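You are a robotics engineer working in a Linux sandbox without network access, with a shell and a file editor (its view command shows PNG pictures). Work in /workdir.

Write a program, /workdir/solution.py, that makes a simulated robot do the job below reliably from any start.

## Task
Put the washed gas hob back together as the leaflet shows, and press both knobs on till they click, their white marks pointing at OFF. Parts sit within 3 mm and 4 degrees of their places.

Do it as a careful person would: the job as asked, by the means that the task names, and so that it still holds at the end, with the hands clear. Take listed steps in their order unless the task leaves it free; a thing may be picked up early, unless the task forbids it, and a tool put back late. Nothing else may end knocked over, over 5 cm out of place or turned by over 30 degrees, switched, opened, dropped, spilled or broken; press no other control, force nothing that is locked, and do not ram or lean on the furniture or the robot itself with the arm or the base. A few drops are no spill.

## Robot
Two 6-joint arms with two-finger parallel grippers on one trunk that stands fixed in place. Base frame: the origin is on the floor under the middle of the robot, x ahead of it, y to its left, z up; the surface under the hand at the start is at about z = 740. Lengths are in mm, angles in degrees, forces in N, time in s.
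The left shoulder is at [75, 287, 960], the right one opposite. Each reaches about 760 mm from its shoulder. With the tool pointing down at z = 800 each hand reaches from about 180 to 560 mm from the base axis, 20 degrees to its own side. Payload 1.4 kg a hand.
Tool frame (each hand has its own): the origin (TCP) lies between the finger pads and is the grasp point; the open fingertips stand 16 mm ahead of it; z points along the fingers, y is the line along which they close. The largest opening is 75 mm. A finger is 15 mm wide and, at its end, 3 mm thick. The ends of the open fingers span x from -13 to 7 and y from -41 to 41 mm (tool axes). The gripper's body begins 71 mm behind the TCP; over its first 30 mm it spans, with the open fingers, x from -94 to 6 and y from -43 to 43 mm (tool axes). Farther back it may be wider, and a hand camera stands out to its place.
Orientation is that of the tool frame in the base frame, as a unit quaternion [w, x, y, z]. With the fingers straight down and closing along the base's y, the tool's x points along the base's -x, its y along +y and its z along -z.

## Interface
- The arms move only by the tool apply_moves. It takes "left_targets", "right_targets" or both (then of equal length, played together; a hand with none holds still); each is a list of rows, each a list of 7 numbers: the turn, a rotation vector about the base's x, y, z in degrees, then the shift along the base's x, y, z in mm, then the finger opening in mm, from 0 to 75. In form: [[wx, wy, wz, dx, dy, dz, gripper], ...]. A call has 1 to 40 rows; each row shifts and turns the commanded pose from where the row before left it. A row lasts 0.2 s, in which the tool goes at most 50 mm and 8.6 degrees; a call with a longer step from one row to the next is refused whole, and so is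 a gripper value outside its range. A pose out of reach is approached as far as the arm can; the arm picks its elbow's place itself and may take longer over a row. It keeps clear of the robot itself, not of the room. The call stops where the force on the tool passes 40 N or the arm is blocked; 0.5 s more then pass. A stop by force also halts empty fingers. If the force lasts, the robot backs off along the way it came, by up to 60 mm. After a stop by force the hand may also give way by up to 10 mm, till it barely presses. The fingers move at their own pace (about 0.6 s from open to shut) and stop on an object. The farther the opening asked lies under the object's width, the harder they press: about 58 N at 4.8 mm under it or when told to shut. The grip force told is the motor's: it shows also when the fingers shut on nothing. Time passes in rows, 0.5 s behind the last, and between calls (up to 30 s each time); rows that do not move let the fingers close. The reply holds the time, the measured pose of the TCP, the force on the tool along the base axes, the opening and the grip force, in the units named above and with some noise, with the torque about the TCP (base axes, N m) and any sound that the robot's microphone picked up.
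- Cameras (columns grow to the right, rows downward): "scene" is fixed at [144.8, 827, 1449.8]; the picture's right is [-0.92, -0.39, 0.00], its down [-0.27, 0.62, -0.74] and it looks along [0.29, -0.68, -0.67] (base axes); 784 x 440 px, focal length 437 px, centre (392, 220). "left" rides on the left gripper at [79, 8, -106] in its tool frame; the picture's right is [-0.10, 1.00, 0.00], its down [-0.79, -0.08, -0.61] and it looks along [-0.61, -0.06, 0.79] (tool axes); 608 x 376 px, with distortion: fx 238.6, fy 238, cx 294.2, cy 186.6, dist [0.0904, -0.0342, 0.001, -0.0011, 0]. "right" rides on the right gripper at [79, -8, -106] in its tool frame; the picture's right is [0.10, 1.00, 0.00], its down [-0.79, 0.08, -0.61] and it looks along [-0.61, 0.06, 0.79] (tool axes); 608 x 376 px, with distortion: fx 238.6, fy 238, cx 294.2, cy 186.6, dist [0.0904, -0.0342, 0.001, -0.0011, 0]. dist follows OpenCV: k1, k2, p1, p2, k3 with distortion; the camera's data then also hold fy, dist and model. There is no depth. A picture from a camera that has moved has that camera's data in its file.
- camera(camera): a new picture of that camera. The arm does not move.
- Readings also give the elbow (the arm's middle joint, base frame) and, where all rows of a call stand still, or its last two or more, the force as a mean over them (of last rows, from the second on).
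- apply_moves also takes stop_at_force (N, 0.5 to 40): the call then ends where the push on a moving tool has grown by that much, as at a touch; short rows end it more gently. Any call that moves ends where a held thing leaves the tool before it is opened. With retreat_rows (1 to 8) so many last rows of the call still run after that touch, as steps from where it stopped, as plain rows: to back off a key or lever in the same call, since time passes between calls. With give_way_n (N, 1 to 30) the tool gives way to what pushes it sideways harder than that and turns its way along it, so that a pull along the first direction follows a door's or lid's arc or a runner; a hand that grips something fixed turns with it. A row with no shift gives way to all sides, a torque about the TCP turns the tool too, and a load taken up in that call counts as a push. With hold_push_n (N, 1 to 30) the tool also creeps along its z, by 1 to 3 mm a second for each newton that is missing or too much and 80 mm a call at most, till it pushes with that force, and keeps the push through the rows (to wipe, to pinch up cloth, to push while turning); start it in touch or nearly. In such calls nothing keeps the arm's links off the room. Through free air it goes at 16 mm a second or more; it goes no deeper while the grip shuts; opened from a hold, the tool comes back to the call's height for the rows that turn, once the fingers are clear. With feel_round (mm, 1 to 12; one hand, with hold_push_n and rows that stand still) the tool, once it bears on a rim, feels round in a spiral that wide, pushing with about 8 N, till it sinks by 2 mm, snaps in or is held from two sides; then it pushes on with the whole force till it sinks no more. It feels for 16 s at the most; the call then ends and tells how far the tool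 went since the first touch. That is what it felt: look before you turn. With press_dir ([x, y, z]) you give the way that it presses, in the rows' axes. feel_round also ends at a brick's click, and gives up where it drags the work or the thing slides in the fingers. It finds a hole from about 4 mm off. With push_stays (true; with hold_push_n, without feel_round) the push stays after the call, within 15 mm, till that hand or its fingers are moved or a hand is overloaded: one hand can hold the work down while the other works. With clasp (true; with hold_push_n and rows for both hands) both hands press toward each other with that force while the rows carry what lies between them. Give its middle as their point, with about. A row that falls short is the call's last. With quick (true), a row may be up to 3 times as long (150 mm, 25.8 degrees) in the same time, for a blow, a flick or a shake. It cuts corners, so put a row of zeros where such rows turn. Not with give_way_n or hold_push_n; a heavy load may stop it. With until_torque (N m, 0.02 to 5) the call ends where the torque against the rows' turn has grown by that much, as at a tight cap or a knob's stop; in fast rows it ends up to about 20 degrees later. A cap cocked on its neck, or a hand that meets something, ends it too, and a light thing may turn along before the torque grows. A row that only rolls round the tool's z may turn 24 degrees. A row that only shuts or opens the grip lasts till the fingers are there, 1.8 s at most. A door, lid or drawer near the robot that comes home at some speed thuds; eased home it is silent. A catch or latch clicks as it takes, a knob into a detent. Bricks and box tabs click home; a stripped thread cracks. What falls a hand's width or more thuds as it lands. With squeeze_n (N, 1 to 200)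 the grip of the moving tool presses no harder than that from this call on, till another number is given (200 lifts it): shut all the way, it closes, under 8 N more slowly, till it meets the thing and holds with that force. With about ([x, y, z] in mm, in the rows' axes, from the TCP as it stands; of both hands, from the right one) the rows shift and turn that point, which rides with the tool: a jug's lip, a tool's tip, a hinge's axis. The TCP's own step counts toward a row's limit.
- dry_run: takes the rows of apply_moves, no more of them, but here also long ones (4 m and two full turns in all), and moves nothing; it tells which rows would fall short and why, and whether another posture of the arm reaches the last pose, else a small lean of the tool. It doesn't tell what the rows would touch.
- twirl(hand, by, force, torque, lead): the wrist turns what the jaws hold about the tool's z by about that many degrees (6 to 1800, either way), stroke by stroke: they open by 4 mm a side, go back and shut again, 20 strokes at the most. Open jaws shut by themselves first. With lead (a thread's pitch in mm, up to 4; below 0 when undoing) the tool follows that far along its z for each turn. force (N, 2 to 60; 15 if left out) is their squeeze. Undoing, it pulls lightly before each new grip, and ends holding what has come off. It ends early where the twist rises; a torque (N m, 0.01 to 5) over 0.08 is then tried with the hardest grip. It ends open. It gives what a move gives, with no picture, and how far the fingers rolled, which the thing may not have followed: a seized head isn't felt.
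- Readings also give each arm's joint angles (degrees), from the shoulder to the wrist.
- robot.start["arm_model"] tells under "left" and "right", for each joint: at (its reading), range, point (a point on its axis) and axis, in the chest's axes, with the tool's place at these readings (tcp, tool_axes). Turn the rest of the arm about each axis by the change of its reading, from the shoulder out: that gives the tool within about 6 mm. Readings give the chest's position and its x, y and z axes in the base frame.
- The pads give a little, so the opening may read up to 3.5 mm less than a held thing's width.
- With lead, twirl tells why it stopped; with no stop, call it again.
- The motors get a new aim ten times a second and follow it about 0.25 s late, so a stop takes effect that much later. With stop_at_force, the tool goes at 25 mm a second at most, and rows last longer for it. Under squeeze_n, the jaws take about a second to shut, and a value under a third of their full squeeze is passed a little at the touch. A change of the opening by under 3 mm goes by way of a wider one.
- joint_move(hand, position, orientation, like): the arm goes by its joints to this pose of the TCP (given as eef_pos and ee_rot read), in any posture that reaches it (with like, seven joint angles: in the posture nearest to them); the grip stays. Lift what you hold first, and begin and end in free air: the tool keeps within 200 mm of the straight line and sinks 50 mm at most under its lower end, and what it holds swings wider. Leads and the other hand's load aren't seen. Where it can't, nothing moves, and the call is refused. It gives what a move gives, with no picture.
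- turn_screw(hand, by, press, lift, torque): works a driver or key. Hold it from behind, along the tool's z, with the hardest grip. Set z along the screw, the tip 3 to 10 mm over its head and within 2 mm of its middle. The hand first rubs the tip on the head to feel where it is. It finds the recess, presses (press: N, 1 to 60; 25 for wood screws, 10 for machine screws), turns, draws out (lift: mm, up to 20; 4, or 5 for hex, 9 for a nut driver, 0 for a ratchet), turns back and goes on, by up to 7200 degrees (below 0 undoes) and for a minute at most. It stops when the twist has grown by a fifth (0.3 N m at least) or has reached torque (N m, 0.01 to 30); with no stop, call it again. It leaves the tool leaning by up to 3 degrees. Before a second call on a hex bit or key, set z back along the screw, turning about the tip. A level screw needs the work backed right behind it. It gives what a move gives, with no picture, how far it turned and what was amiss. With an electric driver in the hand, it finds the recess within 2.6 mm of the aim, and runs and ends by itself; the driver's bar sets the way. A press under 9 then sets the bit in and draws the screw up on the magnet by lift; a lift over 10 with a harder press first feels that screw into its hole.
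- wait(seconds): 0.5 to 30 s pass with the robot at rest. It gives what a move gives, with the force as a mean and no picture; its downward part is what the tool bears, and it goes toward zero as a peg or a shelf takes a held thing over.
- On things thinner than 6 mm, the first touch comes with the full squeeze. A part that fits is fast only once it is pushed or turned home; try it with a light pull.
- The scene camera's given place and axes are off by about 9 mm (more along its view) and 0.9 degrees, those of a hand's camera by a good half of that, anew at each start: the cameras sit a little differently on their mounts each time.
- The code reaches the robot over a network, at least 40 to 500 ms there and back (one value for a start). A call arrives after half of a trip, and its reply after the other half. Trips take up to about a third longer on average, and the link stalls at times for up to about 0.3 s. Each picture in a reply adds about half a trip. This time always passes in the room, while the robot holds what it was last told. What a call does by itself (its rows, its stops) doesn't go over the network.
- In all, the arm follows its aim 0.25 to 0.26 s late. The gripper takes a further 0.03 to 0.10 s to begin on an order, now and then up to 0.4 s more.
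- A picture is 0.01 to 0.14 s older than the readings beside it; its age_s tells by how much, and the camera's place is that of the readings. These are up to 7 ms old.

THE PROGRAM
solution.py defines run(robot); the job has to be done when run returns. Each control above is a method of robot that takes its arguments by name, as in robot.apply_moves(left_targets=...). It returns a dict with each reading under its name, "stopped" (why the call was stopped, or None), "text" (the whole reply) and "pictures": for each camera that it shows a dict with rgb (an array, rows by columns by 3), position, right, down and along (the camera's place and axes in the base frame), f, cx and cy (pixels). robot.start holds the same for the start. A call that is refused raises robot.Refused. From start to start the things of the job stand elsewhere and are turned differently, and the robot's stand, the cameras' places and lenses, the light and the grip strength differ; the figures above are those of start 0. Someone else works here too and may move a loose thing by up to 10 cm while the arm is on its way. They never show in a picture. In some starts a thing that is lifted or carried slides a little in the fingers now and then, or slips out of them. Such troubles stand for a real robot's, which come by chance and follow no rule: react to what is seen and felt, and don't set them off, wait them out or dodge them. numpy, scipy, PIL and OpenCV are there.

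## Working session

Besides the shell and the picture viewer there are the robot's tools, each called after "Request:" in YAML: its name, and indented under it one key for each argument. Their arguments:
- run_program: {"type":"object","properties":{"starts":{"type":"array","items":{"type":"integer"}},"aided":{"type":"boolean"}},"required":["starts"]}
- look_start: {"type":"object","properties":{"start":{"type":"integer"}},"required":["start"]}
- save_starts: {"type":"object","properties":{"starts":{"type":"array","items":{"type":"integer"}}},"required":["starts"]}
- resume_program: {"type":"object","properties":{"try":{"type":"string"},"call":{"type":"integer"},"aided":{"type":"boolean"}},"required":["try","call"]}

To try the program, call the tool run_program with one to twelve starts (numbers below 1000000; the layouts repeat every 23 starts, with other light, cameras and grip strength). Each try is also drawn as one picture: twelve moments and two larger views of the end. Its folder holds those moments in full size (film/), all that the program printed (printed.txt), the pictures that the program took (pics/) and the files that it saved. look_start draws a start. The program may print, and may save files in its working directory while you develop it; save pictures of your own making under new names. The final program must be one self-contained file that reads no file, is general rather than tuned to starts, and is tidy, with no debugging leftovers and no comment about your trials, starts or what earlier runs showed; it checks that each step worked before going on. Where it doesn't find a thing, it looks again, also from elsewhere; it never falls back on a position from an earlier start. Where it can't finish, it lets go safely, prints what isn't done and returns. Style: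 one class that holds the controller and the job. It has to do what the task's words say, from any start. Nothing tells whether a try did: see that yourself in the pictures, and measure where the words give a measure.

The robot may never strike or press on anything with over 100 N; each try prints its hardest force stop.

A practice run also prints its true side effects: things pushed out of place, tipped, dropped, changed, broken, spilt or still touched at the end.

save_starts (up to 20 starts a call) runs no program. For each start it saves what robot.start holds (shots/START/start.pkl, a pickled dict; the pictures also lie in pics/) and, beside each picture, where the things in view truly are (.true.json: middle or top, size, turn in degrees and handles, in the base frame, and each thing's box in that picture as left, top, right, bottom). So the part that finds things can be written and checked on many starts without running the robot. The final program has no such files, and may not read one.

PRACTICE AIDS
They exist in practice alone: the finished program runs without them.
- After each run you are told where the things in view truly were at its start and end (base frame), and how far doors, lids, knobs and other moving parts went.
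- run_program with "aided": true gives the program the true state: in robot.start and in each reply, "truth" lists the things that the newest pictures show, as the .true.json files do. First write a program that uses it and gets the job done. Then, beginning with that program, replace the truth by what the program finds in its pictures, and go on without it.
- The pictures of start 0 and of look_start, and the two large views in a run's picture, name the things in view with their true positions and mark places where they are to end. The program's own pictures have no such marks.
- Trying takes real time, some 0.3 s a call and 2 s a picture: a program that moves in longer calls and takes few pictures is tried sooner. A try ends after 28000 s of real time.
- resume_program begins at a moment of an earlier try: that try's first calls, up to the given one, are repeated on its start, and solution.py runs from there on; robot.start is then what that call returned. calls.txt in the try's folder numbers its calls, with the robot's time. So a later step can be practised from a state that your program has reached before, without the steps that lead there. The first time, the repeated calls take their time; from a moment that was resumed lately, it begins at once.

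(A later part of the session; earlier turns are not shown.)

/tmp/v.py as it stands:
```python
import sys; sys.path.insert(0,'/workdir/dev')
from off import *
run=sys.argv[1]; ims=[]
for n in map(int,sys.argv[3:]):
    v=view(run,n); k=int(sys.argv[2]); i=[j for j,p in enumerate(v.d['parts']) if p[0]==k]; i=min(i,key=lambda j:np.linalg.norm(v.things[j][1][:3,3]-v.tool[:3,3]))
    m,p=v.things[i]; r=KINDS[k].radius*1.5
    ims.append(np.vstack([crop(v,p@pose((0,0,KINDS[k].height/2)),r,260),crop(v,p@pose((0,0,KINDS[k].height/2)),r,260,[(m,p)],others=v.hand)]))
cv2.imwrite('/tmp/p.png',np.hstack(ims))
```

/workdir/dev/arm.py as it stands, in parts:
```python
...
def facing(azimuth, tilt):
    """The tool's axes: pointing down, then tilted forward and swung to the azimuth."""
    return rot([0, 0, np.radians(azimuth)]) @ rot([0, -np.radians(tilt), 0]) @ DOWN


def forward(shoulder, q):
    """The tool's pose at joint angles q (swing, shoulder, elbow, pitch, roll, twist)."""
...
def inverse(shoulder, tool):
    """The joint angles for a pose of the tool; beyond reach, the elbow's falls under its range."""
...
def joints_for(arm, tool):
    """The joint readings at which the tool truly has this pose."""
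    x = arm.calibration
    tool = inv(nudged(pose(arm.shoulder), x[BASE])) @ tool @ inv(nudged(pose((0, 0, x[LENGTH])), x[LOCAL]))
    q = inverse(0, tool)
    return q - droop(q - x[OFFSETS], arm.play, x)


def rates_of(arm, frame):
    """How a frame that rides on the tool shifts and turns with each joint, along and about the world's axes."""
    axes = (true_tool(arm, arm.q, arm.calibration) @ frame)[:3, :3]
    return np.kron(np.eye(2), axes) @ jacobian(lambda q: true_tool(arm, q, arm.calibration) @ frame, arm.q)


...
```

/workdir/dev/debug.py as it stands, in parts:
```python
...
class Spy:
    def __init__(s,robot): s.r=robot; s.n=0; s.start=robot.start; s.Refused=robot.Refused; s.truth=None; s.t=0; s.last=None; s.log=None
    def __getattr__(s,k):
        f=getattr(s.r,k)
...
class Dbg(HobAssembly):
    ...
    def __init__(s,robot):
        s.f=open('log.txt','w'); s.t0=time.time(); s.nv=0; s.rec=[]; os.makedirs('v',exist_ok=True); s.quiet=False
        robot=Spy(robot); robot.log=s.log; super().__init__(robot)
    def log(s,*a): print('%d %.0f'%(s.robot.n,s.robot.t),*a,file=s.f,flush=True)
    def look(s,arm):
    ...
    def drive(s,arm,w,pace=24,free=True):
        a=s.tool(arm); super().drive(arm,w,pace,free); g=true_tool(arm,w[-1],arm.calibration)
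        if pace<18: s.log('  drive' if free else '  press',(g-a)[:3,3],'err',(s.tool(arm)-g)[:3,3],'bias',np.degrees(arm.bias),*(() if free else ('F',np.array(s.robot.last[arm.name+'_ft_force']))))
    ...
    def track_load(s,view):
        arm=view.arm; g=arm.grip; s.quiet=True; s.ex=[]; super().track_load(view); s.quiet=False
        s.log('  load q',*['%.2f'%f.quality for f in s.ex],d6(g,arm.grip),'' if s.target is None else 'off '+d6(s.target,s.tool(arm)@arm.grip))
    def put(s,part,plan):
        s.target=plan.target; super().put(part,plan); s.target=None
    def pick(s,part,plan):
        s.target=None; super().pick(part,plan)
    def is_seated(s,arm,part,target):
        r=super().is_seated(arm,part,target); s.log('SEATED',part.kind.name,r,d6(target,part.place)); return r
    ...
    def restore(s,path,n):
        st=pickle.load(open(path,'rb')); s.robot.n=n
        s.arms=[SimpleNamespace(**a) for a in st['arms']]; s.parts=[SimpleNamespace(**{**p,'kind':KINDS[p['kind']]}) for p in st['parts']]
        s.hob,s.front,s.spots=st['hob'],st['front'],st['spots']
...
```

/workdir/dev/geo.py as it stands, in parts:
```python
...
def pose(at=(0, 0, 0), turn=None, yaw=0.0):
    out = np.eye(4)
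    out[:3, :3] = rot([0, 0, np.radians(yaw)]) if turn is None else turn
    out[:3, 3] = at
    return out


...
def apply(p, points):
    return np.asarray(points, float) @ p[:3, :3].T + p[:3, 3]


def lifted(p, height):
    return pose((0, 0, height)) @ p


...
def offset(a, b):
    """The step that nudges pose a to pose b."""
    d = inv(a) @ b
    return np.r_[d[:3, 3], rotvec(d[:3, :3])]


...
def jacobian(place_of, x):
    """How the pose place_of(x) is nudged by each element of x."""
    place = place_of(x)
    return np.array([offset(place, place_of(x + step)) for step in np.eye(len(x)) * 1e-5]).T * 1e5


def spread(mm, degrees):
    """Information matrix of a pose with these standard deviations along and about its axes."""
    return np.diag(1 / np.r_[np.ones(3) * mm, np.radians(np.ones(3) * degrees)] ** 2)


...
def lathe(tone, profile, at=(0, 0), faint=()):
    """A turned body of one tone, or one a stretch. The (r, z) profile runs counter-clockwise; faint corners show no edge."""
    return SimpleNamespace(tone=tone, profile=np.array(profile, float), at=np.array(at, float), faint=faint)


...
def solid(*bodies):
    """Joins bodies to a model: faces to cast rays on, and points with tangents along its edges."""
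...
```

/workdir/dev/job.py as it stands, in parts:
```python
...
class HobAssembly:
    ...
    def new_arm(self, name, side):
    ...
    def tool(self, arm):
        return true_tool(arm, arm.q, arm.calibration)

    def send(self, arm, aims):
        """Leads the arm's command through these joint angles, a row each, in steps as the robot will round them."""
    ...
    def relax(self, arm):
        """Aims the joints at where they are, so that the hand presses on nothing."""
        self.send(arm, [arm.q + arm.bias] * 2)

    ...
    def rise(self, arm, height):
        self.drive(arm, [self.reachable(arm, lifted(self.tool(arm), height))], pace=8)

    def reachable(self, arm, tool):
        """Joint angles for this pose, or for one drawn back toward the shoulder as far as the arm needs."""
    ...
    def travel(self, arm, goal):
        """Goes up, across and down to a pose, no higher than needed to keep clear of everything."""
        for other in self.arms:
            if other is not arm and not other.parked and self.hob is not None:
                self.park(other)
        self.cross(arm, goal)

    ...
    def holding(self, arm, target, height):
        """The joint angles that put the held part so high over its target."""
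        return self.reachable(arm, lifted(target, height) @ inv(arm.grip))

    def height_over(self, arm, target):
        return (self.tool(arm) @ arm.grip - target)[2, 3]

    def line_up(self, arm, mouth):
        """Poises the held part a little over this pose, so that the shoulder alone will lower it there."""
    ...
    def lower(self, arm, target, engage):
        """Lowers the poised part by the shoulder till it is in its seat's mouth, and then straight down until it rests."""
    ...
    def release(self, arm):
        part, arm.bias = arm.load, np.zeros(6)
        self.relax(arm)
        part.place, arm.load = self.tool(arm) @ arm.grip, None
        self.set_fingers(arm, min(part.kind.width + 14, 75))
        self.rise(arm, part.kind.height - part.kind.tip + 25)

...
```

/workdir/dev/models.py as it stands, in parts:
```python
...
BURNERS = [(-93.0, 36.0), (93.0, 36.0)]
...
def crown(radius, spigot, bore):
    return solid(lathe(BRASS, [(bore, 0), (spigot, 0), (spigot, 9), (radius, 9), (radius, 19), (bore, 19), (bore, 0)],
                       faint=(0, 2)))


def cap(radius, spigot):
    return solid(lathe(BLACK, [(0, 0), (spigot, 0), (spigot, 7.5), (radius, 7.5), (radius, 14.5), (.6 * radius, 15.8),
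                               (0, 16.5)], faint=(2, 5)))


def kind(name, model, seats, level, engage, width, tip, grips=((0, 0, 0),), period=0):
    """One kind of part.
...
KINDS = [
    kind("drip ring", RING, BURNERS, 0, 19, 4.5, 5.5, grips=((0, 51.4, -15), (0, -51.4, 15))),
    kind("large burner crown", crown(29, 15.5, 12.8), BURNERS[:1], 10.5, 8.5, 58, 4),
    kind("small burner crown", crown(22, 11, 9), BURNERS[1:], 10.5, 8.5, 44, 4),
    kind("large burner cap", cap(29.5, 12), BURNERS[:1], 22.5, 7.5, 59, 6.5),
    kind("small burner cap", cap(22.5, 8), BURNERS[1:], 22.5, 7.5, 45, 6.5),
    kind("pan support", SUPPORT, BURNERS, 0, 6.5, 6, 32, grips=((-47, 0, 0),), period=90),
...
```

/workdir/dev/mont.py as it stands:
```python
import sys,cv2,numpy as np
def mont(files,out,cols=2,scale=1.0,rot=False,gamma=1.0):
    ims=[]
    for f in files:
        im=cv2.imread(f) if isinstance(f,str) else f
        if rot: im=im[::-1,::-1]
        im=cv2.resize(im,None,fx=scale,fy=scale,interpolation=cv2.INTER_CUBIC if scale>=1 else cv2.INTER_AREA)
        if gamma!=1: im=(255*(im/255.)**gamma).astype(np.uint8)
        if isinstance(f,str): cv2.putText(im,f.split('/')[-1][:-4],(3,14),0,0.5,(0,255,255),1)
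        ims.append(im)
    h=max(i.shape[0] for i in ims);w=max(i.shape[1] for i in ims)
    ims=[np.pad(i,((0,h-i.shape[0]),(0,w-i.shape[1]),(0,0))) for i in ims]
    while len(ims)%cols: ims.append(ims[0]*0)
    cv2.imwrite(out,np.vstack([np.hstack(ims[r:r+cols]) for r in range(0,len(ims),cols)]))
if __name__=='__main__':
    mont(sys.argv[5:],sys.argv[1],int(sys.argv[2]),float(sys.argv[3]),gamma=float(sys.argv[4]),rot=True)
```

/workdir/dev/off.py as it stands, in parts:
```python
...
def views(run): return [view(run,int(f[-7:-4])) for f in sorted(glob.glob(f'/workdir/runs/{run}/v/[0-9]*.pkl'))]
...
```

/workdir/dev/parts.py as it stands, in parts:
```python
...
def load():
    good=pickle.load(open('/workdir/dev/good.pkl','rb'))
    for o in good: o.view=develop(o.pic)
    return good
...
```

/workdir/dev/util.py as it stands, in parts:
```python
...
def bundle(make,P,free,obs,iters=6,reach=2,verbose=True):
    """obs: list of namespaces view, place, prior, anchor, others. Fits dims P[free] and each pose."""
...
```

View /tmp/p.png

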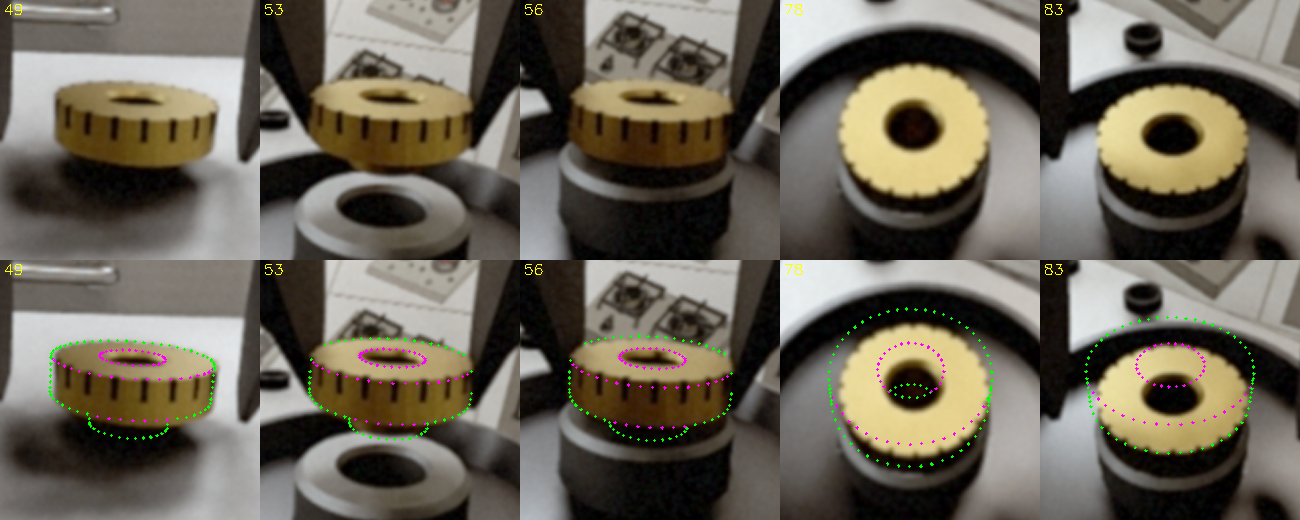

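```bash
cd /workdir; cat > /tmp/d.py <<'E'
import sys; sys.path.insert(0,'/workdir/dev')
from off import *
V=views('015_start3')+views('009_start3')[:0]
def obs_for(k,seated=False):
    O=[]
    for v in V:
        for j,(kk,p,held,seat) in enumerate(v.d['parts']):
            if kk!=k or (seat is not None)!=seated: continue
            pl=v.things[j][1]
            if np.linalg.norm(pl[:3,3])>215 or (not held and not seated and p[2,3]>745): continue
            oth=v.hand+v.hobthing+[t for i,t in enumerate(v.things) if i!=j]
            O.append(SimpleNamespace(view=v,place=pl,anchor=pl,prior=spread((2,2,1.5),(1.2,1.2,.1)),others=oth,held=held))
    free=[o for o in O if not o.held]; held=[o for o in O if o.held]
    return free+held[::max(1,len(held)//8)]
def cr(P): return solid(lathe(BRASS,[(P['b'],0),(P['s'],0),(P['s'],P['h1']),(P['r'],P['h1']),(P['r'],P['h']),(P['b'],P['h']),(P['b'],0)],faint=(0,2)))
def cp(P): return solid(lathe(BLACK,[(0,0),(P['s'],0),(P['s'],P['h1']),(P['r'],P['h1']),(P['r'],P['h2']),(.6*P['r'],P['h3']),(0,P['h3']+.7)],faint=(2,5)))
for k,P in ((1,dict(b=12.8,s=15.5,r=29,h1=9,h=19)),(2,dict(b=9,s=11,r=22,h1=9,h=19))):
    bundle(cr,P,['b','s','r','h1','h'],obs_for(k),iters=7)
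for k,P in ((3,dict(s=12,r=29.5,h1=7.5,h2=14.5,h3=15.8)),(4,dict(s=8,r=22.5,h1=7.5,h2=14.5,h3=15.8))):
    bundle(cp,P,['s','r','h1','h2','h3'],obs_for(k),iters=7)
def bz(P): return solid(lathe(METAL,[(P['i'],0),(P['r0'],0),(P['r1'],P['h']),(P['i'],P['h']),(P['i'],0)],faint=(0,)))
bundle(bz,dict(i=13,r0=20,r1=19,h=9),['i','r0','r1','h'],obs_for(6),iters=7)
E
python3 /tmp/d.py | cut -c1-200; python3 /tmp/v.py 015_start3 4 $(dev/lg 015 322 350 | grep look | awk '{print $3}' | sed -n '2p;3p;7p;11,12p'); cp /tmp/p.png /tmp/p1.png;  python3 /tmp/v.py 015_start3 6 $(dev/lg 015 408 435 | grep look | awk '{print $3}' | sed -n '1p;3p;7p;11,12p'); python3 -c "
import cv2,numpy as np; cv2.imwrite('/tmp/p.png',np.vstack([cv2.imread('/tmp/p1.png'),cv2.imread('/tmp/p.png')]))"; cat shots/3/pics/*scene.true.json | tr -d ' \n' | grep -o '"name":"[a-z]*"[^}]*"size[^]]*]' | sed -E 's/"(middle|top|box)[^]]*],//g' | sort -u | cut -c1-120
```

```text
rms 0.28 b=12.70(0.06) s=15.50(0.71) r=28.98(0.07) h1=8.66(0.23) h=19.33(0.21) shares 0.72 0.69 0.70 0.80 0.85 0.85 0.88 0.88 0.87 0.75 0.76 0.85 0.80 0.75
rms 0.29 b=8.30(0.12) s=10.26(0.16) r=21.90(0.05) h1=8.13(0.13) h=19.09(0.12) shares 0.00 0.00 0.00 0.88 0.72 0.73 0.76 0.77 0.73 0.81 0.71 0.50 0.73 0.39 0.32 0.33 0.38 0.36
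rms 0.18 s=12.00(0.71) r=29.25(0.09) h1=6.92(0.32) h2=14.68(0.28) h3=15.80(0.71) shares 0.00 0.00 0.00 0.00 0.00 0.00 1.00 0.00 0.00 1.00 0.00 0.96 0.86 0.98 0.84 0.84 0.88 0.87 0.88 0.87 0.83 0.84
rms 0.18 s=8.00(0.71) r=22.30(0.08) h1=7.53(0.33) h2=15.03(0.28) h3=15.80(0.71) shares 0.00 0.00 0.00 1.00 0.91 0.94 0.91 0.91 0.88 0.00 0.00 0.00 0.00 0.00 0.00 0.00 0.00 0.00 0.00 0.00 0.00 0.00 0.0
rms 0.24 i=13.02(0.03) r0=20.10(0.06) r1=19.09(0.04) h=8.93(0.07) shares 0.00 0.00 0.00 0.00 0.00 0.00 0.00 0.00 0.00 0.00 0.00 0.00 0.00 0.00 0.00 0.00 0.00 0.00 0.00 0.00 0.00 0.00 0.00 0.00 0.00 0.
"name":"dripring","centre":[301.0,-388.0,748.0],"size":[112.0,112.0,16.0]
"name":"dripring","centre":[441.0,365.0,748.0],"size":[112.0,112.0,16.0]
"name":"gashob","centre":[492.0,12.0,776.0],"size":[380.0,245.0,73.0]
"name":"hobknob","centre":[280.0,89.0,755.0],"size":[34.0,32.0,30.0]
"name":"hobknob","centre":[342.0,-278.0,755.0],"size":[34.0,32.0,30.0]
"name":"knobbezel","centre":[291.0,15.0,744.0],"size":[40.0,40.0,9.0]
"name":"knobbezel","centre":[303.0,-51.0,744.0],"size":[40.0,40.0,9.0]
"name":"largeburnercap","centre":[275.0,190.0,748.0],"size":[59.0,59.0,16.0]
"name":"largeburnercrown","centre":[267.0,-249.0,749.0],"size":[58.0,58.0,19.0]
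"name":"pansupport","centre":[502.0,-358.0,765.0],"size":[140.0,140.0,50.0]
"name":"pansupport","centre":[632.0,351.0,765.0],"size":[140.0,140.0,50.0]
"name":"potato","centre":[480.0,790.0,937.0],"size":[91.0,66.0,53.0]
"name":"smallburnercap","centre":[264.0,-162.0,748.0],"size":[45.0,45.0,16.0]
"name":"smallburnercrown","centre":[303.0,304.0,749.0],"size":[44.0,44.0,19.0]
```

View /tmp/p.png

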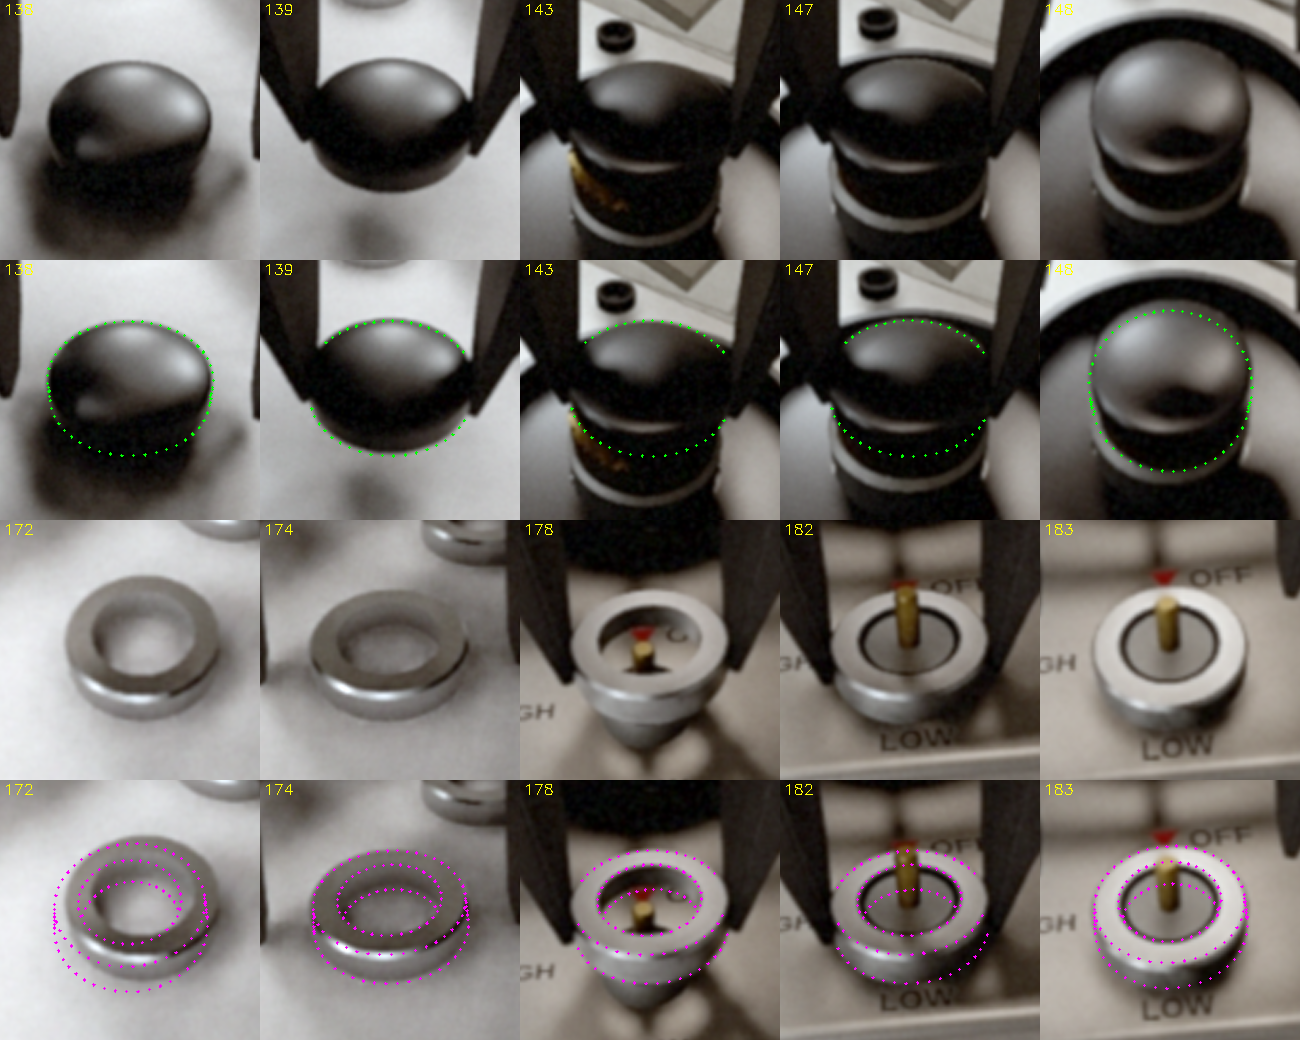

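```bash
cd /workdir/dev; python3 - <<'E'
s=open('models.py').read()
s=s.replace("(spigot, 9), (radius, 9)","(spigot, 8.2), (radius, 8.2)").replace("(spigot, 7.5), (radius, 7.5), (radius, 14.5)","(spigot, 7.1), (radius, 7.1), (radius, 14.8)")
s=s.replace("crown(29, 15.5, 12.8), BURNERS[:1], 10.5, 8.5, 58, 4)","crown(29, 15.2, 12.7), BURNERS[:1], 11, 8, 58, 7)")
s=s.replace("crown(22, 11, 9), BURNERS[1:], 10.5, 8.5, 44, 4)","crown(22, 10.5, 8.4), BURNERS[1:], 11, 8, 44, 9.7)")
s=s.replace("cap(29.5, 12), BURNERS[:1], 22.5, 7.5, 59, 6.5)","cap(29.3, 12), BURNERS[:1], 23, 7, 59, 7.8)")
s=s.replace("cap(22.5, 8), BURNERS[1:], 22.5, 7.5, 45, 6.5)","cap(22.3, 7.6), BURNERS[1:], 23, 7, 45, 7.8)")
s=s.replace("19, 4.5, 5.5, grips","19, 3.5, 5.5, grips")
open('models.py','w').write(s)
E
cat > /workdir/solution.py <<'E'
import sys; sys.path.insert(0,'/workdir/dev')
from debug import *
def run(robot):
    d=Dbg(robot); d.restore('/workdir/runs/015_start3/v/state456.pkl',456); L=[]
    arm=d.arms[1]; d.rise(arm,60)
    for tilt,az in ((11,20),(40,35)):
        at=apply(d.hob,(0,-90,0)); g=pose(at+[0,0,30],facing(az,tilt)); arm.opening=0
        d.travel(arm,g); d.look(arm); d.drive(arm,[d.reachable(arm,lifted(g,-16))],8,False)
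        base=d.tool(arm)
        for dz,dx,dy in ((6,0,0),(14,0,0),(22,0,0),(30,0,0),(40,0,0),(40,0,8),(40,0,-8),(40,8,0),(40,-8,0),(25,0,0),(10,0,0)):
            aim=joints_for(arm,pose((dx,dy,-dz))@base); a0=inverse(0,arm.command)
            r=d.send(arm,[a0+(aim-a0)*k/3 for k in(1,2,3,3,3,3)])
            L.append(dict(aim=inverse(0,arm.command),q=arm.q,F=r.get('right_mean force'),T=r['right_ft_torque'],moved=offset(base,d.tool(arm)),tag=(tilt,dz,dx,dy)))
        d.relax(arm); d.rise(arm,40)
    pickle.dump(L,open('L.pkl','wb'))
E
cat > /tmp/a.py <<'E'
import sys,pickle; sys.path.insert(0,'/workdir/dev')
from job import *
np.set_printoptions(linewidth=200,formatter={'float':lambda x:'%.1f'%x})
L=pickle.load(open(sys.argv[1]+'/L.pkl','rb')); D=[];T=[]
for r in L:
    q=r['q']; P=forward(0,q); J=np.kron(np.eye(2),P[:3,:3])@jacobian(lambda a:forward(0,a),q); J[:3]/=1000
    tau=-J.T@np.r_[r['F'],r['T']]; dl=np.degrees(r['aim']-q); D.append(dl); T.append(tau)
    print(r['tag'],dl,tau,np.array(r['F']),r['moved'][:3],np.degrees(r['moved'][3:]))
D=np.radians(D);T=np.array(T); print((D*T).sum(0)/(D*D).sum(0))
E
```

```text
(no output)
```

Request:
resume_program:
  try: "015_start3"
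  call: 456
  aided: true

```text
start 3: the program crashed; ended at 885 s after 0 calls; force stops 0; side effects: none; picture: runs/016_start3/film.png
truly, at the start (base frame, mm): gas hob middle [492.0, 12.0, 776.0], turned -95.0 degrees; drip ring middle [441.0, 365.0, 748.0], turned -48.0 degrees; large burner crown middle [267.0, -249.0, 749.0], turned -94.0 degrees; large burner cap middle [275.0, 190.0, 748.0], turned -79.0 degrees; pan support middle [632.0, 351.0, 765.0], turned 159.0 degrees; knob bezel middle [291.0, 15.0, 744.0], turned -83.0 degrees; drip ring middle [301.0, -388.0, 748.0], turned 165.0 degrees; small burner crown middle [303.0, 304.0, 749.0], turned 151.0 degrees; small burner cap middle [264.0, -162.0, 748.0], turned -105.0 degrees; pan support middle [502.0, -358.0, 765.0], turned -121.0 degrees; knob bezel middle [303.0, -51.0, 744.0], turned -105.0 degrees; hob knob middle [280.0, 89.0, 755.0], turned 78.0 degrees; hob knob middle [342.0, -278.0, 755.0], turned -45.0 degrees; potato middle [480.0, 790.0, 937.0], turned 90.0 degrees
truly, at the end (base frame, mm): gas hob middle [492.0, 12.0, 776.0], turned -95.0 degrees; drip ring middle [534.0, 102.0, 798.0], turned -83.0 degrees; large burner crown middle [534.0, 103.0, 811.0], turned -39.0 degrees; large burner cap middle [533.0, 103.0, 822.0], turned -44.0 degrees; pan support middle [535.0, 102.0, 815.0], turned 175.0 degrees; knob bezel middle [412.0, 113.0, 794.0], turned -38.0 degrees; drip ring middle [519.0, -83.0, 798.0], turned -128.0 degrees; small burner crown middle [518.0, -84.0, 811.0], turned 105.0 degrees; small burner cap middle [518.0, -84.0, 822.0], turned -140.0 degrees; pan support middle [517.0, -83.0, 815.0], turned -95.0 degrees; knob bezel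 middle [397.0, -72.0, 794.0], turned -140.0 degrees; hob knob middle [280.0, 89.0, 755.0], turned 78.0 degrees; hob knob middle [342.0, -278.0, 755.0], turned -45.0 degrees; leaflet middle [749.0, 10.0, 873.0], turned -90.0 degrees
Traceback (most recent call last):
  File "solution.py", line 4, in run
    d=Dbg(robot); d.restore('/workdir/runs/015_start3/v/state456.pkl',456); L=[]
  File "/workdir/dev/debug.py", line 27, in __init__
    robot=Spy(robot); robot.log=s.log; super().__init__(robot)
                                       ~~~~~~~~~~~~~~~~^^^^^^^
  File "/workdir/dev/job.py", line 25, in __init__
    self.arms = [self.new_arm("left", 1), self.new_arm("right", -1)]
                 ~~~~~~~~~~~~^^^^^^^^^^^
  File "/workdir/dev/job.py", line 41, in new_arm
    arm.mount = inv(arm.last_look) @ camera_pose(self.robot.start["pictures"][name])
                                                 ~~~~~~~~~~~~~~~~~~~~~~~~~~~~^^^^^^
KeyError: 'left'
```

```bash
cd /workdir; python3 /tmp/a.py $(ls -d runs/016*)
```

```text
Traceback (most recent call last):
  File "/tmp/a.py", line 4, in <module>
    L=pickle.load(open(sys.argv[1]+'/L.pkl','rb')); D=[];T=[]
                  ~~~~^^^^^^^^^^^^^^^^^^^^^^^^^^^
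FileNotFoundError: [Errno 2] No such file or directory: 'runs/016_start3/L.pkl'
```

```bash
cd /workdir; python3 - <<'E'
s=open('dev/debug.py').read()
s=s.replace("    def __init__(s,robot):\n        s.f=","    def new_arm(s,*a): return None if s.resumed else super().new_arm(*a)\n    def __init__(s,robot,resume=None):\n        s.resumed=resume; s.target=None; s.stop=None; s.f=")
s=s.replace("super().__init__(robot)\n","super().__init__(robot)\n        if resume: s.restore('/workdir/runs/%s/v/state%d.pkl'%resume,resume[1])\n")
open('dev/debug.py','w').write(s)
s=open('solution.py').read()
s=s.replace("d=Dbg(robot); d.restore('/workdir/runs/015_start3/v/state456.pkl',456)","d=Dbg(robot,('015_start3',456))")
open('solution.py','w').write(s)
E
```

```text
(no output)
```

Request:
resume_program:
  try: "015_start3"
  call: 456
  aided: true

```text
start 3: the program crashed; ended at 934 s after 25 calls; force stops 1, the hardest at 40 N; side effects: gh hob is still touched; picture: runs/017_start3/film.png
truly, at the start (base frame, mm): gas hob middle [492.0, 12.0, 776.0], turned -95.0 degrees; drip ring middle [441.0, 365.0, 748.0], turned -48.0 degrees; large burner crown middle [267.0, -249.0, 749.0], turned -94.0 degrees; large burner cap middle [275.0, 190.0, 748.0], turned -79.0 degrees; pan support middle [632.0, 351.0, 765.0], turned 159.0 degrees; knob bezel middle [291.0, 15.0, 744.0], turned -83.0 degrees; drip ring middle [301.0, -388.0, 748.0], turned 165.0 degrees; small burner crown middle [303.0, 304.0, 749.0], turned 151.0 degrees; small burner cap middle [264.0, -162.0, 748.0], turned -105.0 degrees; pan support middle [502.0, -358.0, 765.0], turned -121.0 degrees; knob bezel middle [303.0, -51.0, 744.0], turned -105.0 degrees; hob knob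 middle [280.0, 89.0, 755.0], turned 78.0 degrees; hob knob middle [342.0, -278.0, 755.0], turned -45.0 degrees; potato middle [480.0, 790.0, 937.0], turned 90.0 degrees
truly, at the end (base frame, mm): gas hob middle [492.0, 12.0, 776.0], turned -95.0 degrees; drip ring middle [534.0, 102.0, 798.0], turned -83.0 degrees; large burner crown middle [534.0, 103.0, 811.0], turned -39.0 degrees; large burner cap middle [533.0, 103.0, 822.0], turned -44.0 degrees; pan support middle [535.0, 102.0, 815.0], turned 175.0 degrees; knob bezel middle [412.0, 113.0, 794.0], turned -38.0 degrees; drip ring middle [519.0, -83.0, 798.0], turned -128.0 degrees; small burner crown middle [518.0, -84.0, 811.0], turned 105.0 degrees; small burner cap middle [518.0, -84.0, 822.0], turned -140.0 degrees; pan support middle [517.0, -83.0, 815.0], turned -95.0 degrees; knob bezel middle [397.0, -72.0, 794.0], turned -140.0 degrees; hob knob middle [280.0, 89.0, 755.0], turned 78.0 degrees; hob knob middle [342.0, -278.0, 755.0], turned -45.0 degrees; leaflet middle [749.0, 10.0, 873.0], turned -90.0 degrees
Traceback (most recent call last):
  File "solution.py", line 12, in run
    r=d.send(arm,[a0+(aim-a0)*k/3 for k in(1,2,3,3,3,3)])
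  File "/workdir/dev/job.py", line 78, in send
    raise RuntimeError(f"the {arm.name} arm was stopped: {trouble}")
RuntimeError: the right arm was stopped: stopped in row 4 (right hand): the force on the tool passed its limit at 40 N (the readings are from after the stop); the commanded pose is now the measured one
```

```bash
cd /workdir; python3 /tmp/a.py $(ls -d runs/017*)
```

```text
Traceback (most recent call last):
  File "/tmp/a.py", line 4, in <module>
    L=pickle.load(open(sys.argv[1]+'/L.pkl','rb')); D=[];T=[]
                  ~~~~^^^^^^^^^^^^^^^^^^^^^^^^^^^
FileNotFoundError: [Errno 2] No such file or directory: 'runs/017_start3/L.pkl'
```

```bash
cd /workdir; python3 - <<'E'
s=open('solution.py').read()
s=s.replace("((6,0,0),(14,0,0),(22,0,0),(30,0,0),(40,0,0),(40,0,8),(40,0,-8),(40,8,0),(40,-8,0),(25,0,0),(10,0,0))","((5,0,0),(10,0,0),(15,0,0),(20,0,0),(20,0,8),(20,0,-8),(20,6,0),(18,-6,0),(12,0,0),(5,0,0))")
s=s.replace("tag=(tilt,dz,dx,dy)))","tag=(tilt,dz,dx,dy))); pickle.dump(L,open('L.pkl','wb'))")
open('solution.py','w').write(s)
E
```

```text
(no output)
```

Request:
resume_program:
  try: "015_start3"
  call: 456
  aided: true

```text
start 3: the program ran to its end; ended at 946 s after 31 calls; force stops 0; side effects: none; picture: runs/018_start3/film.png
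truly, at the start (base frame, mm): gas hob middle [492.0, 12.0, 776.0], turned -95.0 degrees; drip ring middle [441.0, 365.0, 748.0], turned -48.0 degrees; large burner crown middle [267.0, -249.0, 749.0], turned -94.0 degrees; large burner cap middle [275.0, 190.0, 748.0], turned -79.0 degrees; pan support middle [632.0, 351.0, 765.0], turned 159.0 degrees; knob bezel middle [291.0, 15.0, 744.0], turned -83.0 degrees; drip ring middle [301.0, -388.0, 748.0], turned 165.0 degrees; small burner crown middle [303.0, 304.0, 749.0], turned 151.0 degrees; small burner cap middle [264.0, -162.0, 748.0], turned -105.0 degrees; pan support middle [502.0, -358.0, 765.0], turned -121.0 degrees; knob bezel middle [303.0, -51.0, 744.0], turned -105.0 degrees; hob knob middle [280.0, 89.0, 755.0], turned 78.0 degrees; hob knob middle [342.0, -278.0, 755.0], turned -45.0 degrees; potato middle [480.0, 790.0, 937.0], turned 90.0 degrees
truly, at the end (base frame, mm): gas hob middle [492.0, 12.0, 776.0], turned -95.0 degrees; drip ring middle [534.0, 102.0, 798.0], turned -83.0 degrees; large burner crown middle [534.0, 103.0, 811.0], turned -39.0 degrees; large burner cap middle [533.0, 103.0, 822.0], turned -44.0 degrees; pan support middle [535.0, 102.0, 815.0], turned 175.0 degrees; knob bezel middle [412.0, 113.0, 794.0], turned -38.0 degrees; drip ring middle [519.0, -83.0, 798.0], turned -128.0 degrees; small burner crown middle [518.0, -84.0, 811.0], turned 105.0 degrees; small burner cap middle [518.0, -84.0, 822.0], turned -140.0 degrees; pan support middle [517.0, -83.0, 815.0], turned -95.0 degrees; knob bezel middle [397.0, -72.0, 794.0], turned -140.0 degrees; hob knob middle [280.0, 89.0, 755.0], turned 78.0 degrees; hob knob middle [342.0, -278.0, 755.0], turned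 -45.0 degrees; leaflet middle [749.0, 10.0, 873.0], turned -90.0 degrees
```

```bash
cd /workdir; python3 /tmp/a.py $(ls -d runs/018*)
```

```text
(11, 5, 0, 0) [0.1 0.5 0.5 -0.9 0.0 -0.0] [0.1 0.6 0.4 -0.0 0.0 -0.0] [0.3 -0.1 1.5] [-0.3 -0.0 -0.5] [-0.0 -0.1 -0.0]
(11, 10, 0, 0) [0.1 0.9 0.9 -1.7 0.0 -0.0] [0.1 2.3 1.9 0.6 0.0 0.1] [1.9 1.6 4.6] [-0.2 -0.0 -0.1] [-0.0 -0.0 0.0]
(11, 15, 0, 0) [0.1 1.3 1.2 -2.5 0.0 -0.0] [-0.1 2.9 1.9 0.3 -0.1 0.0] [0.9 1.2 6.2] [-0.1 -0.7 0.1] [0.0 -0.0 0.1]
(11, 20, 0, 0) [0.0 1.7 1.6 -3.3 0.0 -0.0] [0.2 3.4 2.1 0.2 0.0 0.1] [0.9 0.5 7.4] [-0.0 -0.7 0.7] [0.0 0.0 0.1]
(11, 20, 0, 8) [0.5 2.4 0.1 -3.0 0.1 -0.6] [0.3 2.0 -0.6 -1.6 0.1 -0.2] [-4.5 -5.6 6.8] [-0.0 -0.7 1.5] [0.4 0.4 0.1]
(11, 20, 0, -8) [-0.3 1.6 1.7 -2.2 0.2 0.5] [-0.2 3.7 2.6 0.6 -0.1 0.1] [1.4 2.0 7.7] [0.1 -1.4 0.7] [-0.3 -1.1 -0.0]
(11, 20, 6, 0) [-0.3 2.8 -0.5 -2.2 0.2 0.1] [-0.3 1.8 -0.6 -1.5 -0.1 -0.1] [-5.3 -4.2 6.3] [-0.1 -1.5 1.6] [0.1 -0.1 -0.2]
(11, 18, -6, 0) [0.3 1.4 1.6 -2.1 0.0 -0.8] [0.1 3.4 2.8 0.8 -0.0 0.0] [2.8 2.2 6.8] [-0.2 -1.2 0.3] [-0.2 -0.9 -0.1]
(11, 12, 0, 0) [0.1 1.5 0.0 -1.1 0.1 -0.2] [0.2 0.3 -1.2 -1.3 0.1 -0.1] [-3.7 -4.2 2.6] [-0.0 -1.2 0.6] [-0.1 -0.5 -0.1]
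(11, 5, 0, 0) [0.1 0.6 0.0 -0.1 0.1 -0.2] [0.2 -0.6 -1.6 -1.3 0.1 -0.1] [-3.5 -4.0 0.4] [-1.5 -0.6 0.5] [-0.1 -0.5 -0.1]
(40, 5, 0, 0) [0.1 0.7 0.2 -0.8 -0.0 -0.0] [0.1 0.4 0.0 -0.0 0.1 -0.1] [-0.5 -0.8 1.0] [-0.3 0.1 0.2] [-0.0 -0.1 0.0]
(40, 10, 0, 0) [-0.0 1.2 0.5 -1.1 -0.0 -0.0] [0.0 1.2 0.3 -0.0 0.0 -0.0] [-1.2 -1.4 3.5] [-0.9 0.4 2.1] [-0.1 -0.5 0.1]
(40, 15, 0, 0) [0.0 1.6 0.6 -1.0 -0.0 -0.0] [-0.1 1.5 0.3 -0.0 0.0 -0.0] [-2.0 -1.8 4.1] [-2.7 0.9 4.3] [-0.2 -1.2 0.1]
(40, 20, 0, 0) [0.1 2.0 0.8 -0.6 -0.0 -0.0] [0.1 2.1 0.4 -0.0 0.1 -0.1] [-2.6 -3.0 5.9] [-4.9 1.5 6.9] [-0.3 -2.1 0.2]
(40, 20, 0, 8) [0.2 2.4 0.0 -0.3 0.5 -0.3] [0.4 1.7 -0.4 -0.5 0.2 -0.1] [-3.6 -4.8 5.6] [-7.0 4.1 8.3] [0.3 -2.1 0.1]
(40, 20, 0, -8) [-0.5 1.1 1.5 1.0 0.2 0.5] [-0.6 2.4 1.8 0.7 -0.2 0.1] [-0.7 1.3 5.2] [-7.4 3.0 8.0] [-0.9 -3.6 0.3]
(40, 20, 6, 0) [-0.4 2.2 -0.2 1.2 -0.3 0.4] [-0.4 1.6 -0.4 -0.4 -0.1 0.0] [-4.8 -3.4 5.3] [-8.3 2.4 10.1] [-1.0 -3.0 0.4]
(40, 18, -6, 0) [0.3 0.7 1.5 1.6 -0.6 -0.4] [0.0 1.8 1.7 0.7 0.0 -0.0] [1.3 1.0 3.6] [-8.8 3.5 9.3] [-0.8 -3.6 0.5]
(40, 12, 0, 0) [0.0 0.5 0.3 2.7 -0.2 0.1] [0.2 0.5 0.2 0.1 0.1 -0.1] [-0.1 -0.7 1.0] [-9.2 3.5 8.8] [-0.8 -3.4 0.5]
(40, 5, 0, 0) [0.1 -0.3 0.2 2.8 -0.2 0.1] [0.0 0.3 0.7 0.4 -0.0 -0.0] [1.4 1.1 -0.1] [-8.0 3.0 6.8] [-0.7 -2.7 0.4]
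[47.0 63.6 77.9 6.1 2.1 8.5]
```

```bash
cd /workdir; cat > /tmp/a.py <<'E'
import sys,pickle; sys.path.insert(0,'/workdir/dev')
from job import *
np.set_printoptions(linewidth=200,formatter={'float':lambda x:'%.2f'%x})
L=pickle.load(open(sys.argv[1]+'/L.pkl','rb'))
print(np.array([r['T'] for r in L]).T)
for mode in ('full','pos'):
    A=[];b=[]
    for r in L:
        q=r['q']; P=forward(0,q); J=np.kron(np.eye(2),P[:3,:3])@jacobian(lambda a:forward(0,a),q); J[:3]/=1000
        M=-(np.linalg.inv(J.T)[:3] if mode=='full' else np.linalg.pinv(J[:3].T))*(r['aim']-q)
        A.append(M); b.append(r['F'])
    A=np.vstack(A); b=np.hstack(b); k=np.linalg.lstsq(A,b,rcond=None)[0]; print(mode,k,np.std(A@k-b))
E
python3 /tmp/a.py $(ls -d runs/018*)
```

```text
[[-0.05 -0.09 -0.12 -0.11 0.00 -0.14 -0.05 -0.09 -0.01 -0.02 -0.01 -0.07 -0.06 -0.07 -0.04 -0.08 -0.03 -0.08 0.05 0.05]
 [0.05 0.08 0.08 0.07 0.03 0.09 -0.02 0.14 0.01 -0.01 -0.04 0.10 0.02 0.03 0.04 0.06 0.00 0.09 -0.10 -0.02]
 [0.01 -0.02 -0.01 -0.06 0.06 -0.04 -0.04 0.03 0.00 0.00 0.03 0.03 0.02 0.01 0.05 -0.06 -0.06 0.06 0.04 0.04]]
full [59.49 54.53 31.36 13.24 -17.45 -8.03] 1.181748893434538
pos [32.69 67.25 66.18 6.64 -21.19 276.70] 1.5446913482407572
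```

```bash
cd /workdir
cat > solution.py <<'E'
import sys; sys.path.insert(0,'/workdir/dev')
from debug import *
K=np.array([80,80,80,10,10,10.])*1000
def run(robot):
    d=Dbg(robot,('015_start3',456)); kind=KINDS[7]
    for index in (0,1):
        seat=d.hob@kind.seats[index]; d.tried=[]
        part=max([p for p in d.parts if p.kind is kind and p.seat is None],key=lambda p:apply(inv(d.hob),p.place[:3,3])[0]*kind.seats[index][0,3])
        while 1:
            plan=d.plan(part,seat); d.pick(part,plan); arm=plan.arm
            if plan.final: break
            d.put(part,plan); d.tried=[]
        d.target=seat; d.travel(arm,lifted(seat,kind.engage+25)@inv(arm.grip)); d.line_up(arm,lifted(seat,kind.engage)); d.lower(arm,seat,kind.engage); d.track_load(d.look(arm))
        for F in (4,7,10,13,16,20,25):
            a0=inverse(0,arm.command); aim=d.holding(arm,seat,d.height_over(arm,seat))+arm.bias-rates_of(arm,arm.grip)[2]*F/K
            r=d.send(arm,[a0+(aim-a0)*k/3 for k in(1,2,3,3,3,3)]); d.log('F',F,r[arm.name+'_mean force'],[k for k in r if not k.startswith(('left_','right_','chest'))]); d.track_load(d.look(arm))
        d.release(arm); d.is_seated(arm,part,seat); part.seat=index
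E
```

```text
(no output)
```

Request:
resume_program:
  try: "015_start3"
  call: 456
  aided: true

```text
start 3: the program ran to its end; ended at 1027 s after 78 calls; force stops 0; side effects: none; picture: runs/019_start3/film.png
truly, at the start (base frame, mm): gas hob middle [492.0, 12.0, 776.0], turned -95.0 degrees; drip ring middle [441.0, 365.0, 748.0], turned -48.0 degrees; large burner crown middle [267.0, -249.0, 749.0], turned -94.0 degrees; large burner cap middle [275.0, 190.0, 748.0], turned -79.0 degrees; pan support middle [632.0, 351.0, 765.0], turned 159.0 degrees; knob bezel middle [291.0, 15.0, 744.0], turned -83.0 degrees; drip ring middle [301.0, -388.0, 748.0], turned 165.0 degrees; small burner crown middle [303.0, 304.0, 749.0], turned 151.0 degrees; small burner cap middle [264.0, -162.0, 748.0], turned -105.0 degrees; pan support middle [502.0, -358.0, 765.0], turned -121.0 degrees; knob bezel middle [303.0, -51.0, 744.0], turned -105.0 degrees; hob knob middle [280.0, 89.0, 755.0], turned 78.0 degrees; hob knob middle [342.0, -278.0, 755.0], turned -45.0 degrees; potato middle [480.0, 790.0, 937.0], turned 90.0 degrees
truly, at the end (base frame, mm): gas hob middle [492.0, 12.0, 776.0], turned -95.0 degrees; drip ring middle [534.0, 102.0, 798.0], turned -83.0 degrees; large burner crown middle [534.0, 103.0, 811.0], turned -39.0 degrees; large burner cap middle [533.0, 103.0, 822.0], turned -44.0 degrees; pan support middle [535.0, 102.0, 815.0], turned 175.0 degrees; knob bezel middle [412.0, 113.0, 794.0], turned -38.0 degrees; drip ring middle [519.0, -83.0, 798.0], turned -128.0 degrees; small burner crown middle [518.0, -84.0, 811.0], turned 105.0 degrees; small burner cap middle [518.0, -84.0, 822.0], turned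 -140.0 degrees; pan support middle [517.0, -83.0, 815.0], turned -95.0 degrees; knob bezel middle [397.0, -72.0, 794.0], turned -140.0 degrees; hob knob middle [412.0, 113.0, 815.0], turned -86.0 degrees; hob knob middle [396.0, -73.0, 814.0], turned -95.0 degrees; leaflet middle [749.0, 10.0, 873.0], turned -90.0 degrees
```

```bash
cd /workdir; W=170 dev/lg 019 456 999 "drive|cross|look" | sed "s/\['stopped', 'text', 't', //; s/'truth', 'pictures'//"
```

```text
456 PLAN hob knob left grip (0, 0, 0) tilt 11 az -131 -> 55 cost 3.1 final [403.9 111.6 800.] 0.2s
459 examine hob knob q 0.98 share 0.98 n 141 [-0.5 0.7 0.2 | 0 -0.1 -0.2]
462 examine hob knob q 0.89 share 0.89 n 116 [0.5 -0.2 -0.2 | 0.1 -0.1 0.4]
463 fingers 0 31.6 moved [-0.6 0.4 -0.8]
465 load q 0.85 0.93 [0.1 -0.1 -0.5 | -1.7 -1.4 1.1] 
468 load q 0.71 0.73 [0 0 0 | 0.3 -0.3 0.3] off [-0.1 -0.9 39.2 | 0.3 -0.4 0.2]
470 load q 0.66 0.77 [0.6 -0.3 0.9 | 0.4 0.9 1.5] off [2.5 3.0 24.7 | 1.8 0.2 1.5]
470 trim [0.8 0.7] -1.5
472 load q 0.74 0.71 [0 0 0.1 | 0.1 0 0.2] off [2.7 4.0 24.9 | 2.2 0.2 0.2]
472 trim [-0.2 0.9] -0.2
474 load q 0.76 0.74 [0.1 0 0 | 0 0.1 0.1] off [1.9 3.1 24.6 | 2.0 0.6 0.3]
475 press [-3.9 2.2 -26.5] err [1.3 -0.8 2.8] bias [0. -0.2 0.2 -0.2 0.1 -0.] F [-0.6 -0.7 2.8]
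476 load q 0.63 0.70 [0.1 -0.1 -0.6 | -0.9 -1.4 0.3] off [0.4 -0.7 0.8 | -0.5 -0.1 0.7]
478 load q 0.67 0.66 [0 0 0 | 0.2 -0.1 0.1] off [0 -0.4 0.6 | -0.3 -0.3 0.5]
479 REPLY ['heard: snap']
480 load q 0.65 0.74 [4.4 -2.6 2.1 | -0.4 -4.9 -0.8] off [5.0 -3.0 1.3 | -0.5 -5.4 -0.4]
482 load q 0.59 0.70 [1.2 -0.3 1.1 | 1.2 -3.5 -0.8] off [4.9 -3.6 1.1 | 0.6 -5.3 -1.3]
484 load q 0.65 0.75 [0.8 -0.2 0.8 | 0.4 -2.6 -0.1] off [6.0 -5.0 0.7 | -0.4 -4.9 -1.7]
486 load q 0.71 0.79 [0.7 0.1 0.4 | 0.9 -1.7 0.3] off [6.7 -4.5 0 | -0.1 -4.5 -1.9]
487 REPLY ['heard: pop']
488 load q 0.70 0.74 [0 0.1 0.1 | -0.1 -0.1 -0.1] off [5.8 -3.1 -0.1 | -0.5 -2.0 -0.6]
490 load q 0.68 0.76 [2.3 -0.8 0.5 | -1.5 -3.7 0.9] off [8.2 -4.2 -0.7 | -2.0 -5.4 0.6]
492 fingers 47 47.2 moved [-0.3 0.1 1.2]
494 examine hob knob q 0.58 share 0.58 n 85 [-0.7 -0.3 0.9 | -1.0 1.2 0.6]
494 SEATED hob knob True [-0.7 -0.3 0.9 | -1.0 1.2 0.6]
494 PLAN hob knob right grip (0, 0, 0) tilt 11 az 55 -> 5 cost 1.4 final [387.2 -73.7 800.] 0.2s
497 examine hob knob q 0.92 share 0.92 n 126 [-0.1 -0.3 0.3 | -0.1 -0.3 -0.2]
500 examine hob knob q 0.80 share 0.80 n 102 [0.4 1.2 0 | 0 -0.2 -1.2]
502 examine hob knob q 0.78 share 0.78 n 100 [-0.2 -0.8 0.3 | -0.1 -0.2 -0.5]
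504 examine hob knob q 0.82 share 0.82 n 104 [-0.3 0.6 0 | 0 -0.1 0.2]
505 fingers 0 31.6 moved [-0.2 0. -0.3]
507 load q 0.77 0.81 [-0.1 0.3 0.3 | -0.1 0.5 -0.3] 
509 load q 0.74 0.79 [0.1 -0.5 0.6 | -1.6 0.5 0.5] off [2.2 -1.0 39.6 | -2.0 0.4 0.6]
511 load q 0.78 0.80 [0 0 0.1 | 0 0 0.1] off [-3.3 3.7 23.6 | 1.1 1.1 0.3]
511 trim [-0.9 -0.8] -0.3
513 load q 0.78 0.79 [0 0 0 | 0.1 0.1 0.1] off [-2.6 2.7 23.9 | 0.9 1.0 -0.0]
514 press [-3.6 -2.3 -25.5] err [1.6 0.9 3.] bias [0.1 -0.2 0.1 -0.1 -0.1 -0.] F [-0.2 0.4 1.3]
515 press [-0.1 0.4 -7.3] err [0.4 -0.3 6.8] bias [0.1 -0.2 0.1 -0.1 -0.1 -0.] F [1.3 1. 5.5]
516 load q 0.75 0.74 [0 0.2 0.2 | 0.1 0.1 0.1] off [-0.6 0.6 1.2 | -0.1 0.2 0.0]
518 load q 0.78 0.78 [0 0 0 | 0 0.1 0.0] off [-0.7 0.7 1.4 | -0.1 0.3 0.1]
520 load q 0.78 0.77 [0 0 0 | 0 0 0.1] off [-0.6 0.4 1.2 | -0.1 0.2 0.1]
522 load q 0.78 0.74 [0 0 0 | 0 0 0.0] off [-0.5 0.4 0.8 | -0.1 0.3 0.1]
523 REPLY ['heard: snap']
524 load q 0.78 0.85 [1.3 -3.0 2.0 | 0.4 -1.3 -0.3] off [0.9 -2.8 1.6 | 0.2 -1.1 -0.1]
526 load q 0.78 0.87 [0.3 -1.0 0.9 | -1.5 -0.3 0.1] off [1.3 -4.0 1.4 | -1.3 -1.4 0.3]
528 load q 0.87 0.87 [0 0.1 0 | 0 -0.2 0.0] off [1.2 -3.9 1.0 | -0.6 -1.1 0.4]
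530 load q 0.88 0.88 [0 0.1 0 | 0 -0.1 -0.1] off [2.8 -5.7 -1.2 | -0.7 -1.4 0.4]
532 fingers 47 47.6 moved [-0.2 -0.1 -0.1]
534 examine hob knob q 0.81 share 0.81 n 112 [-0.2 0.4 -0.2 | -0.3 -0.3 -1.1]
534 SEATED hob knob True [-0.2 0.4 -0.2 | -0.3 -0.3 -1.1]
```

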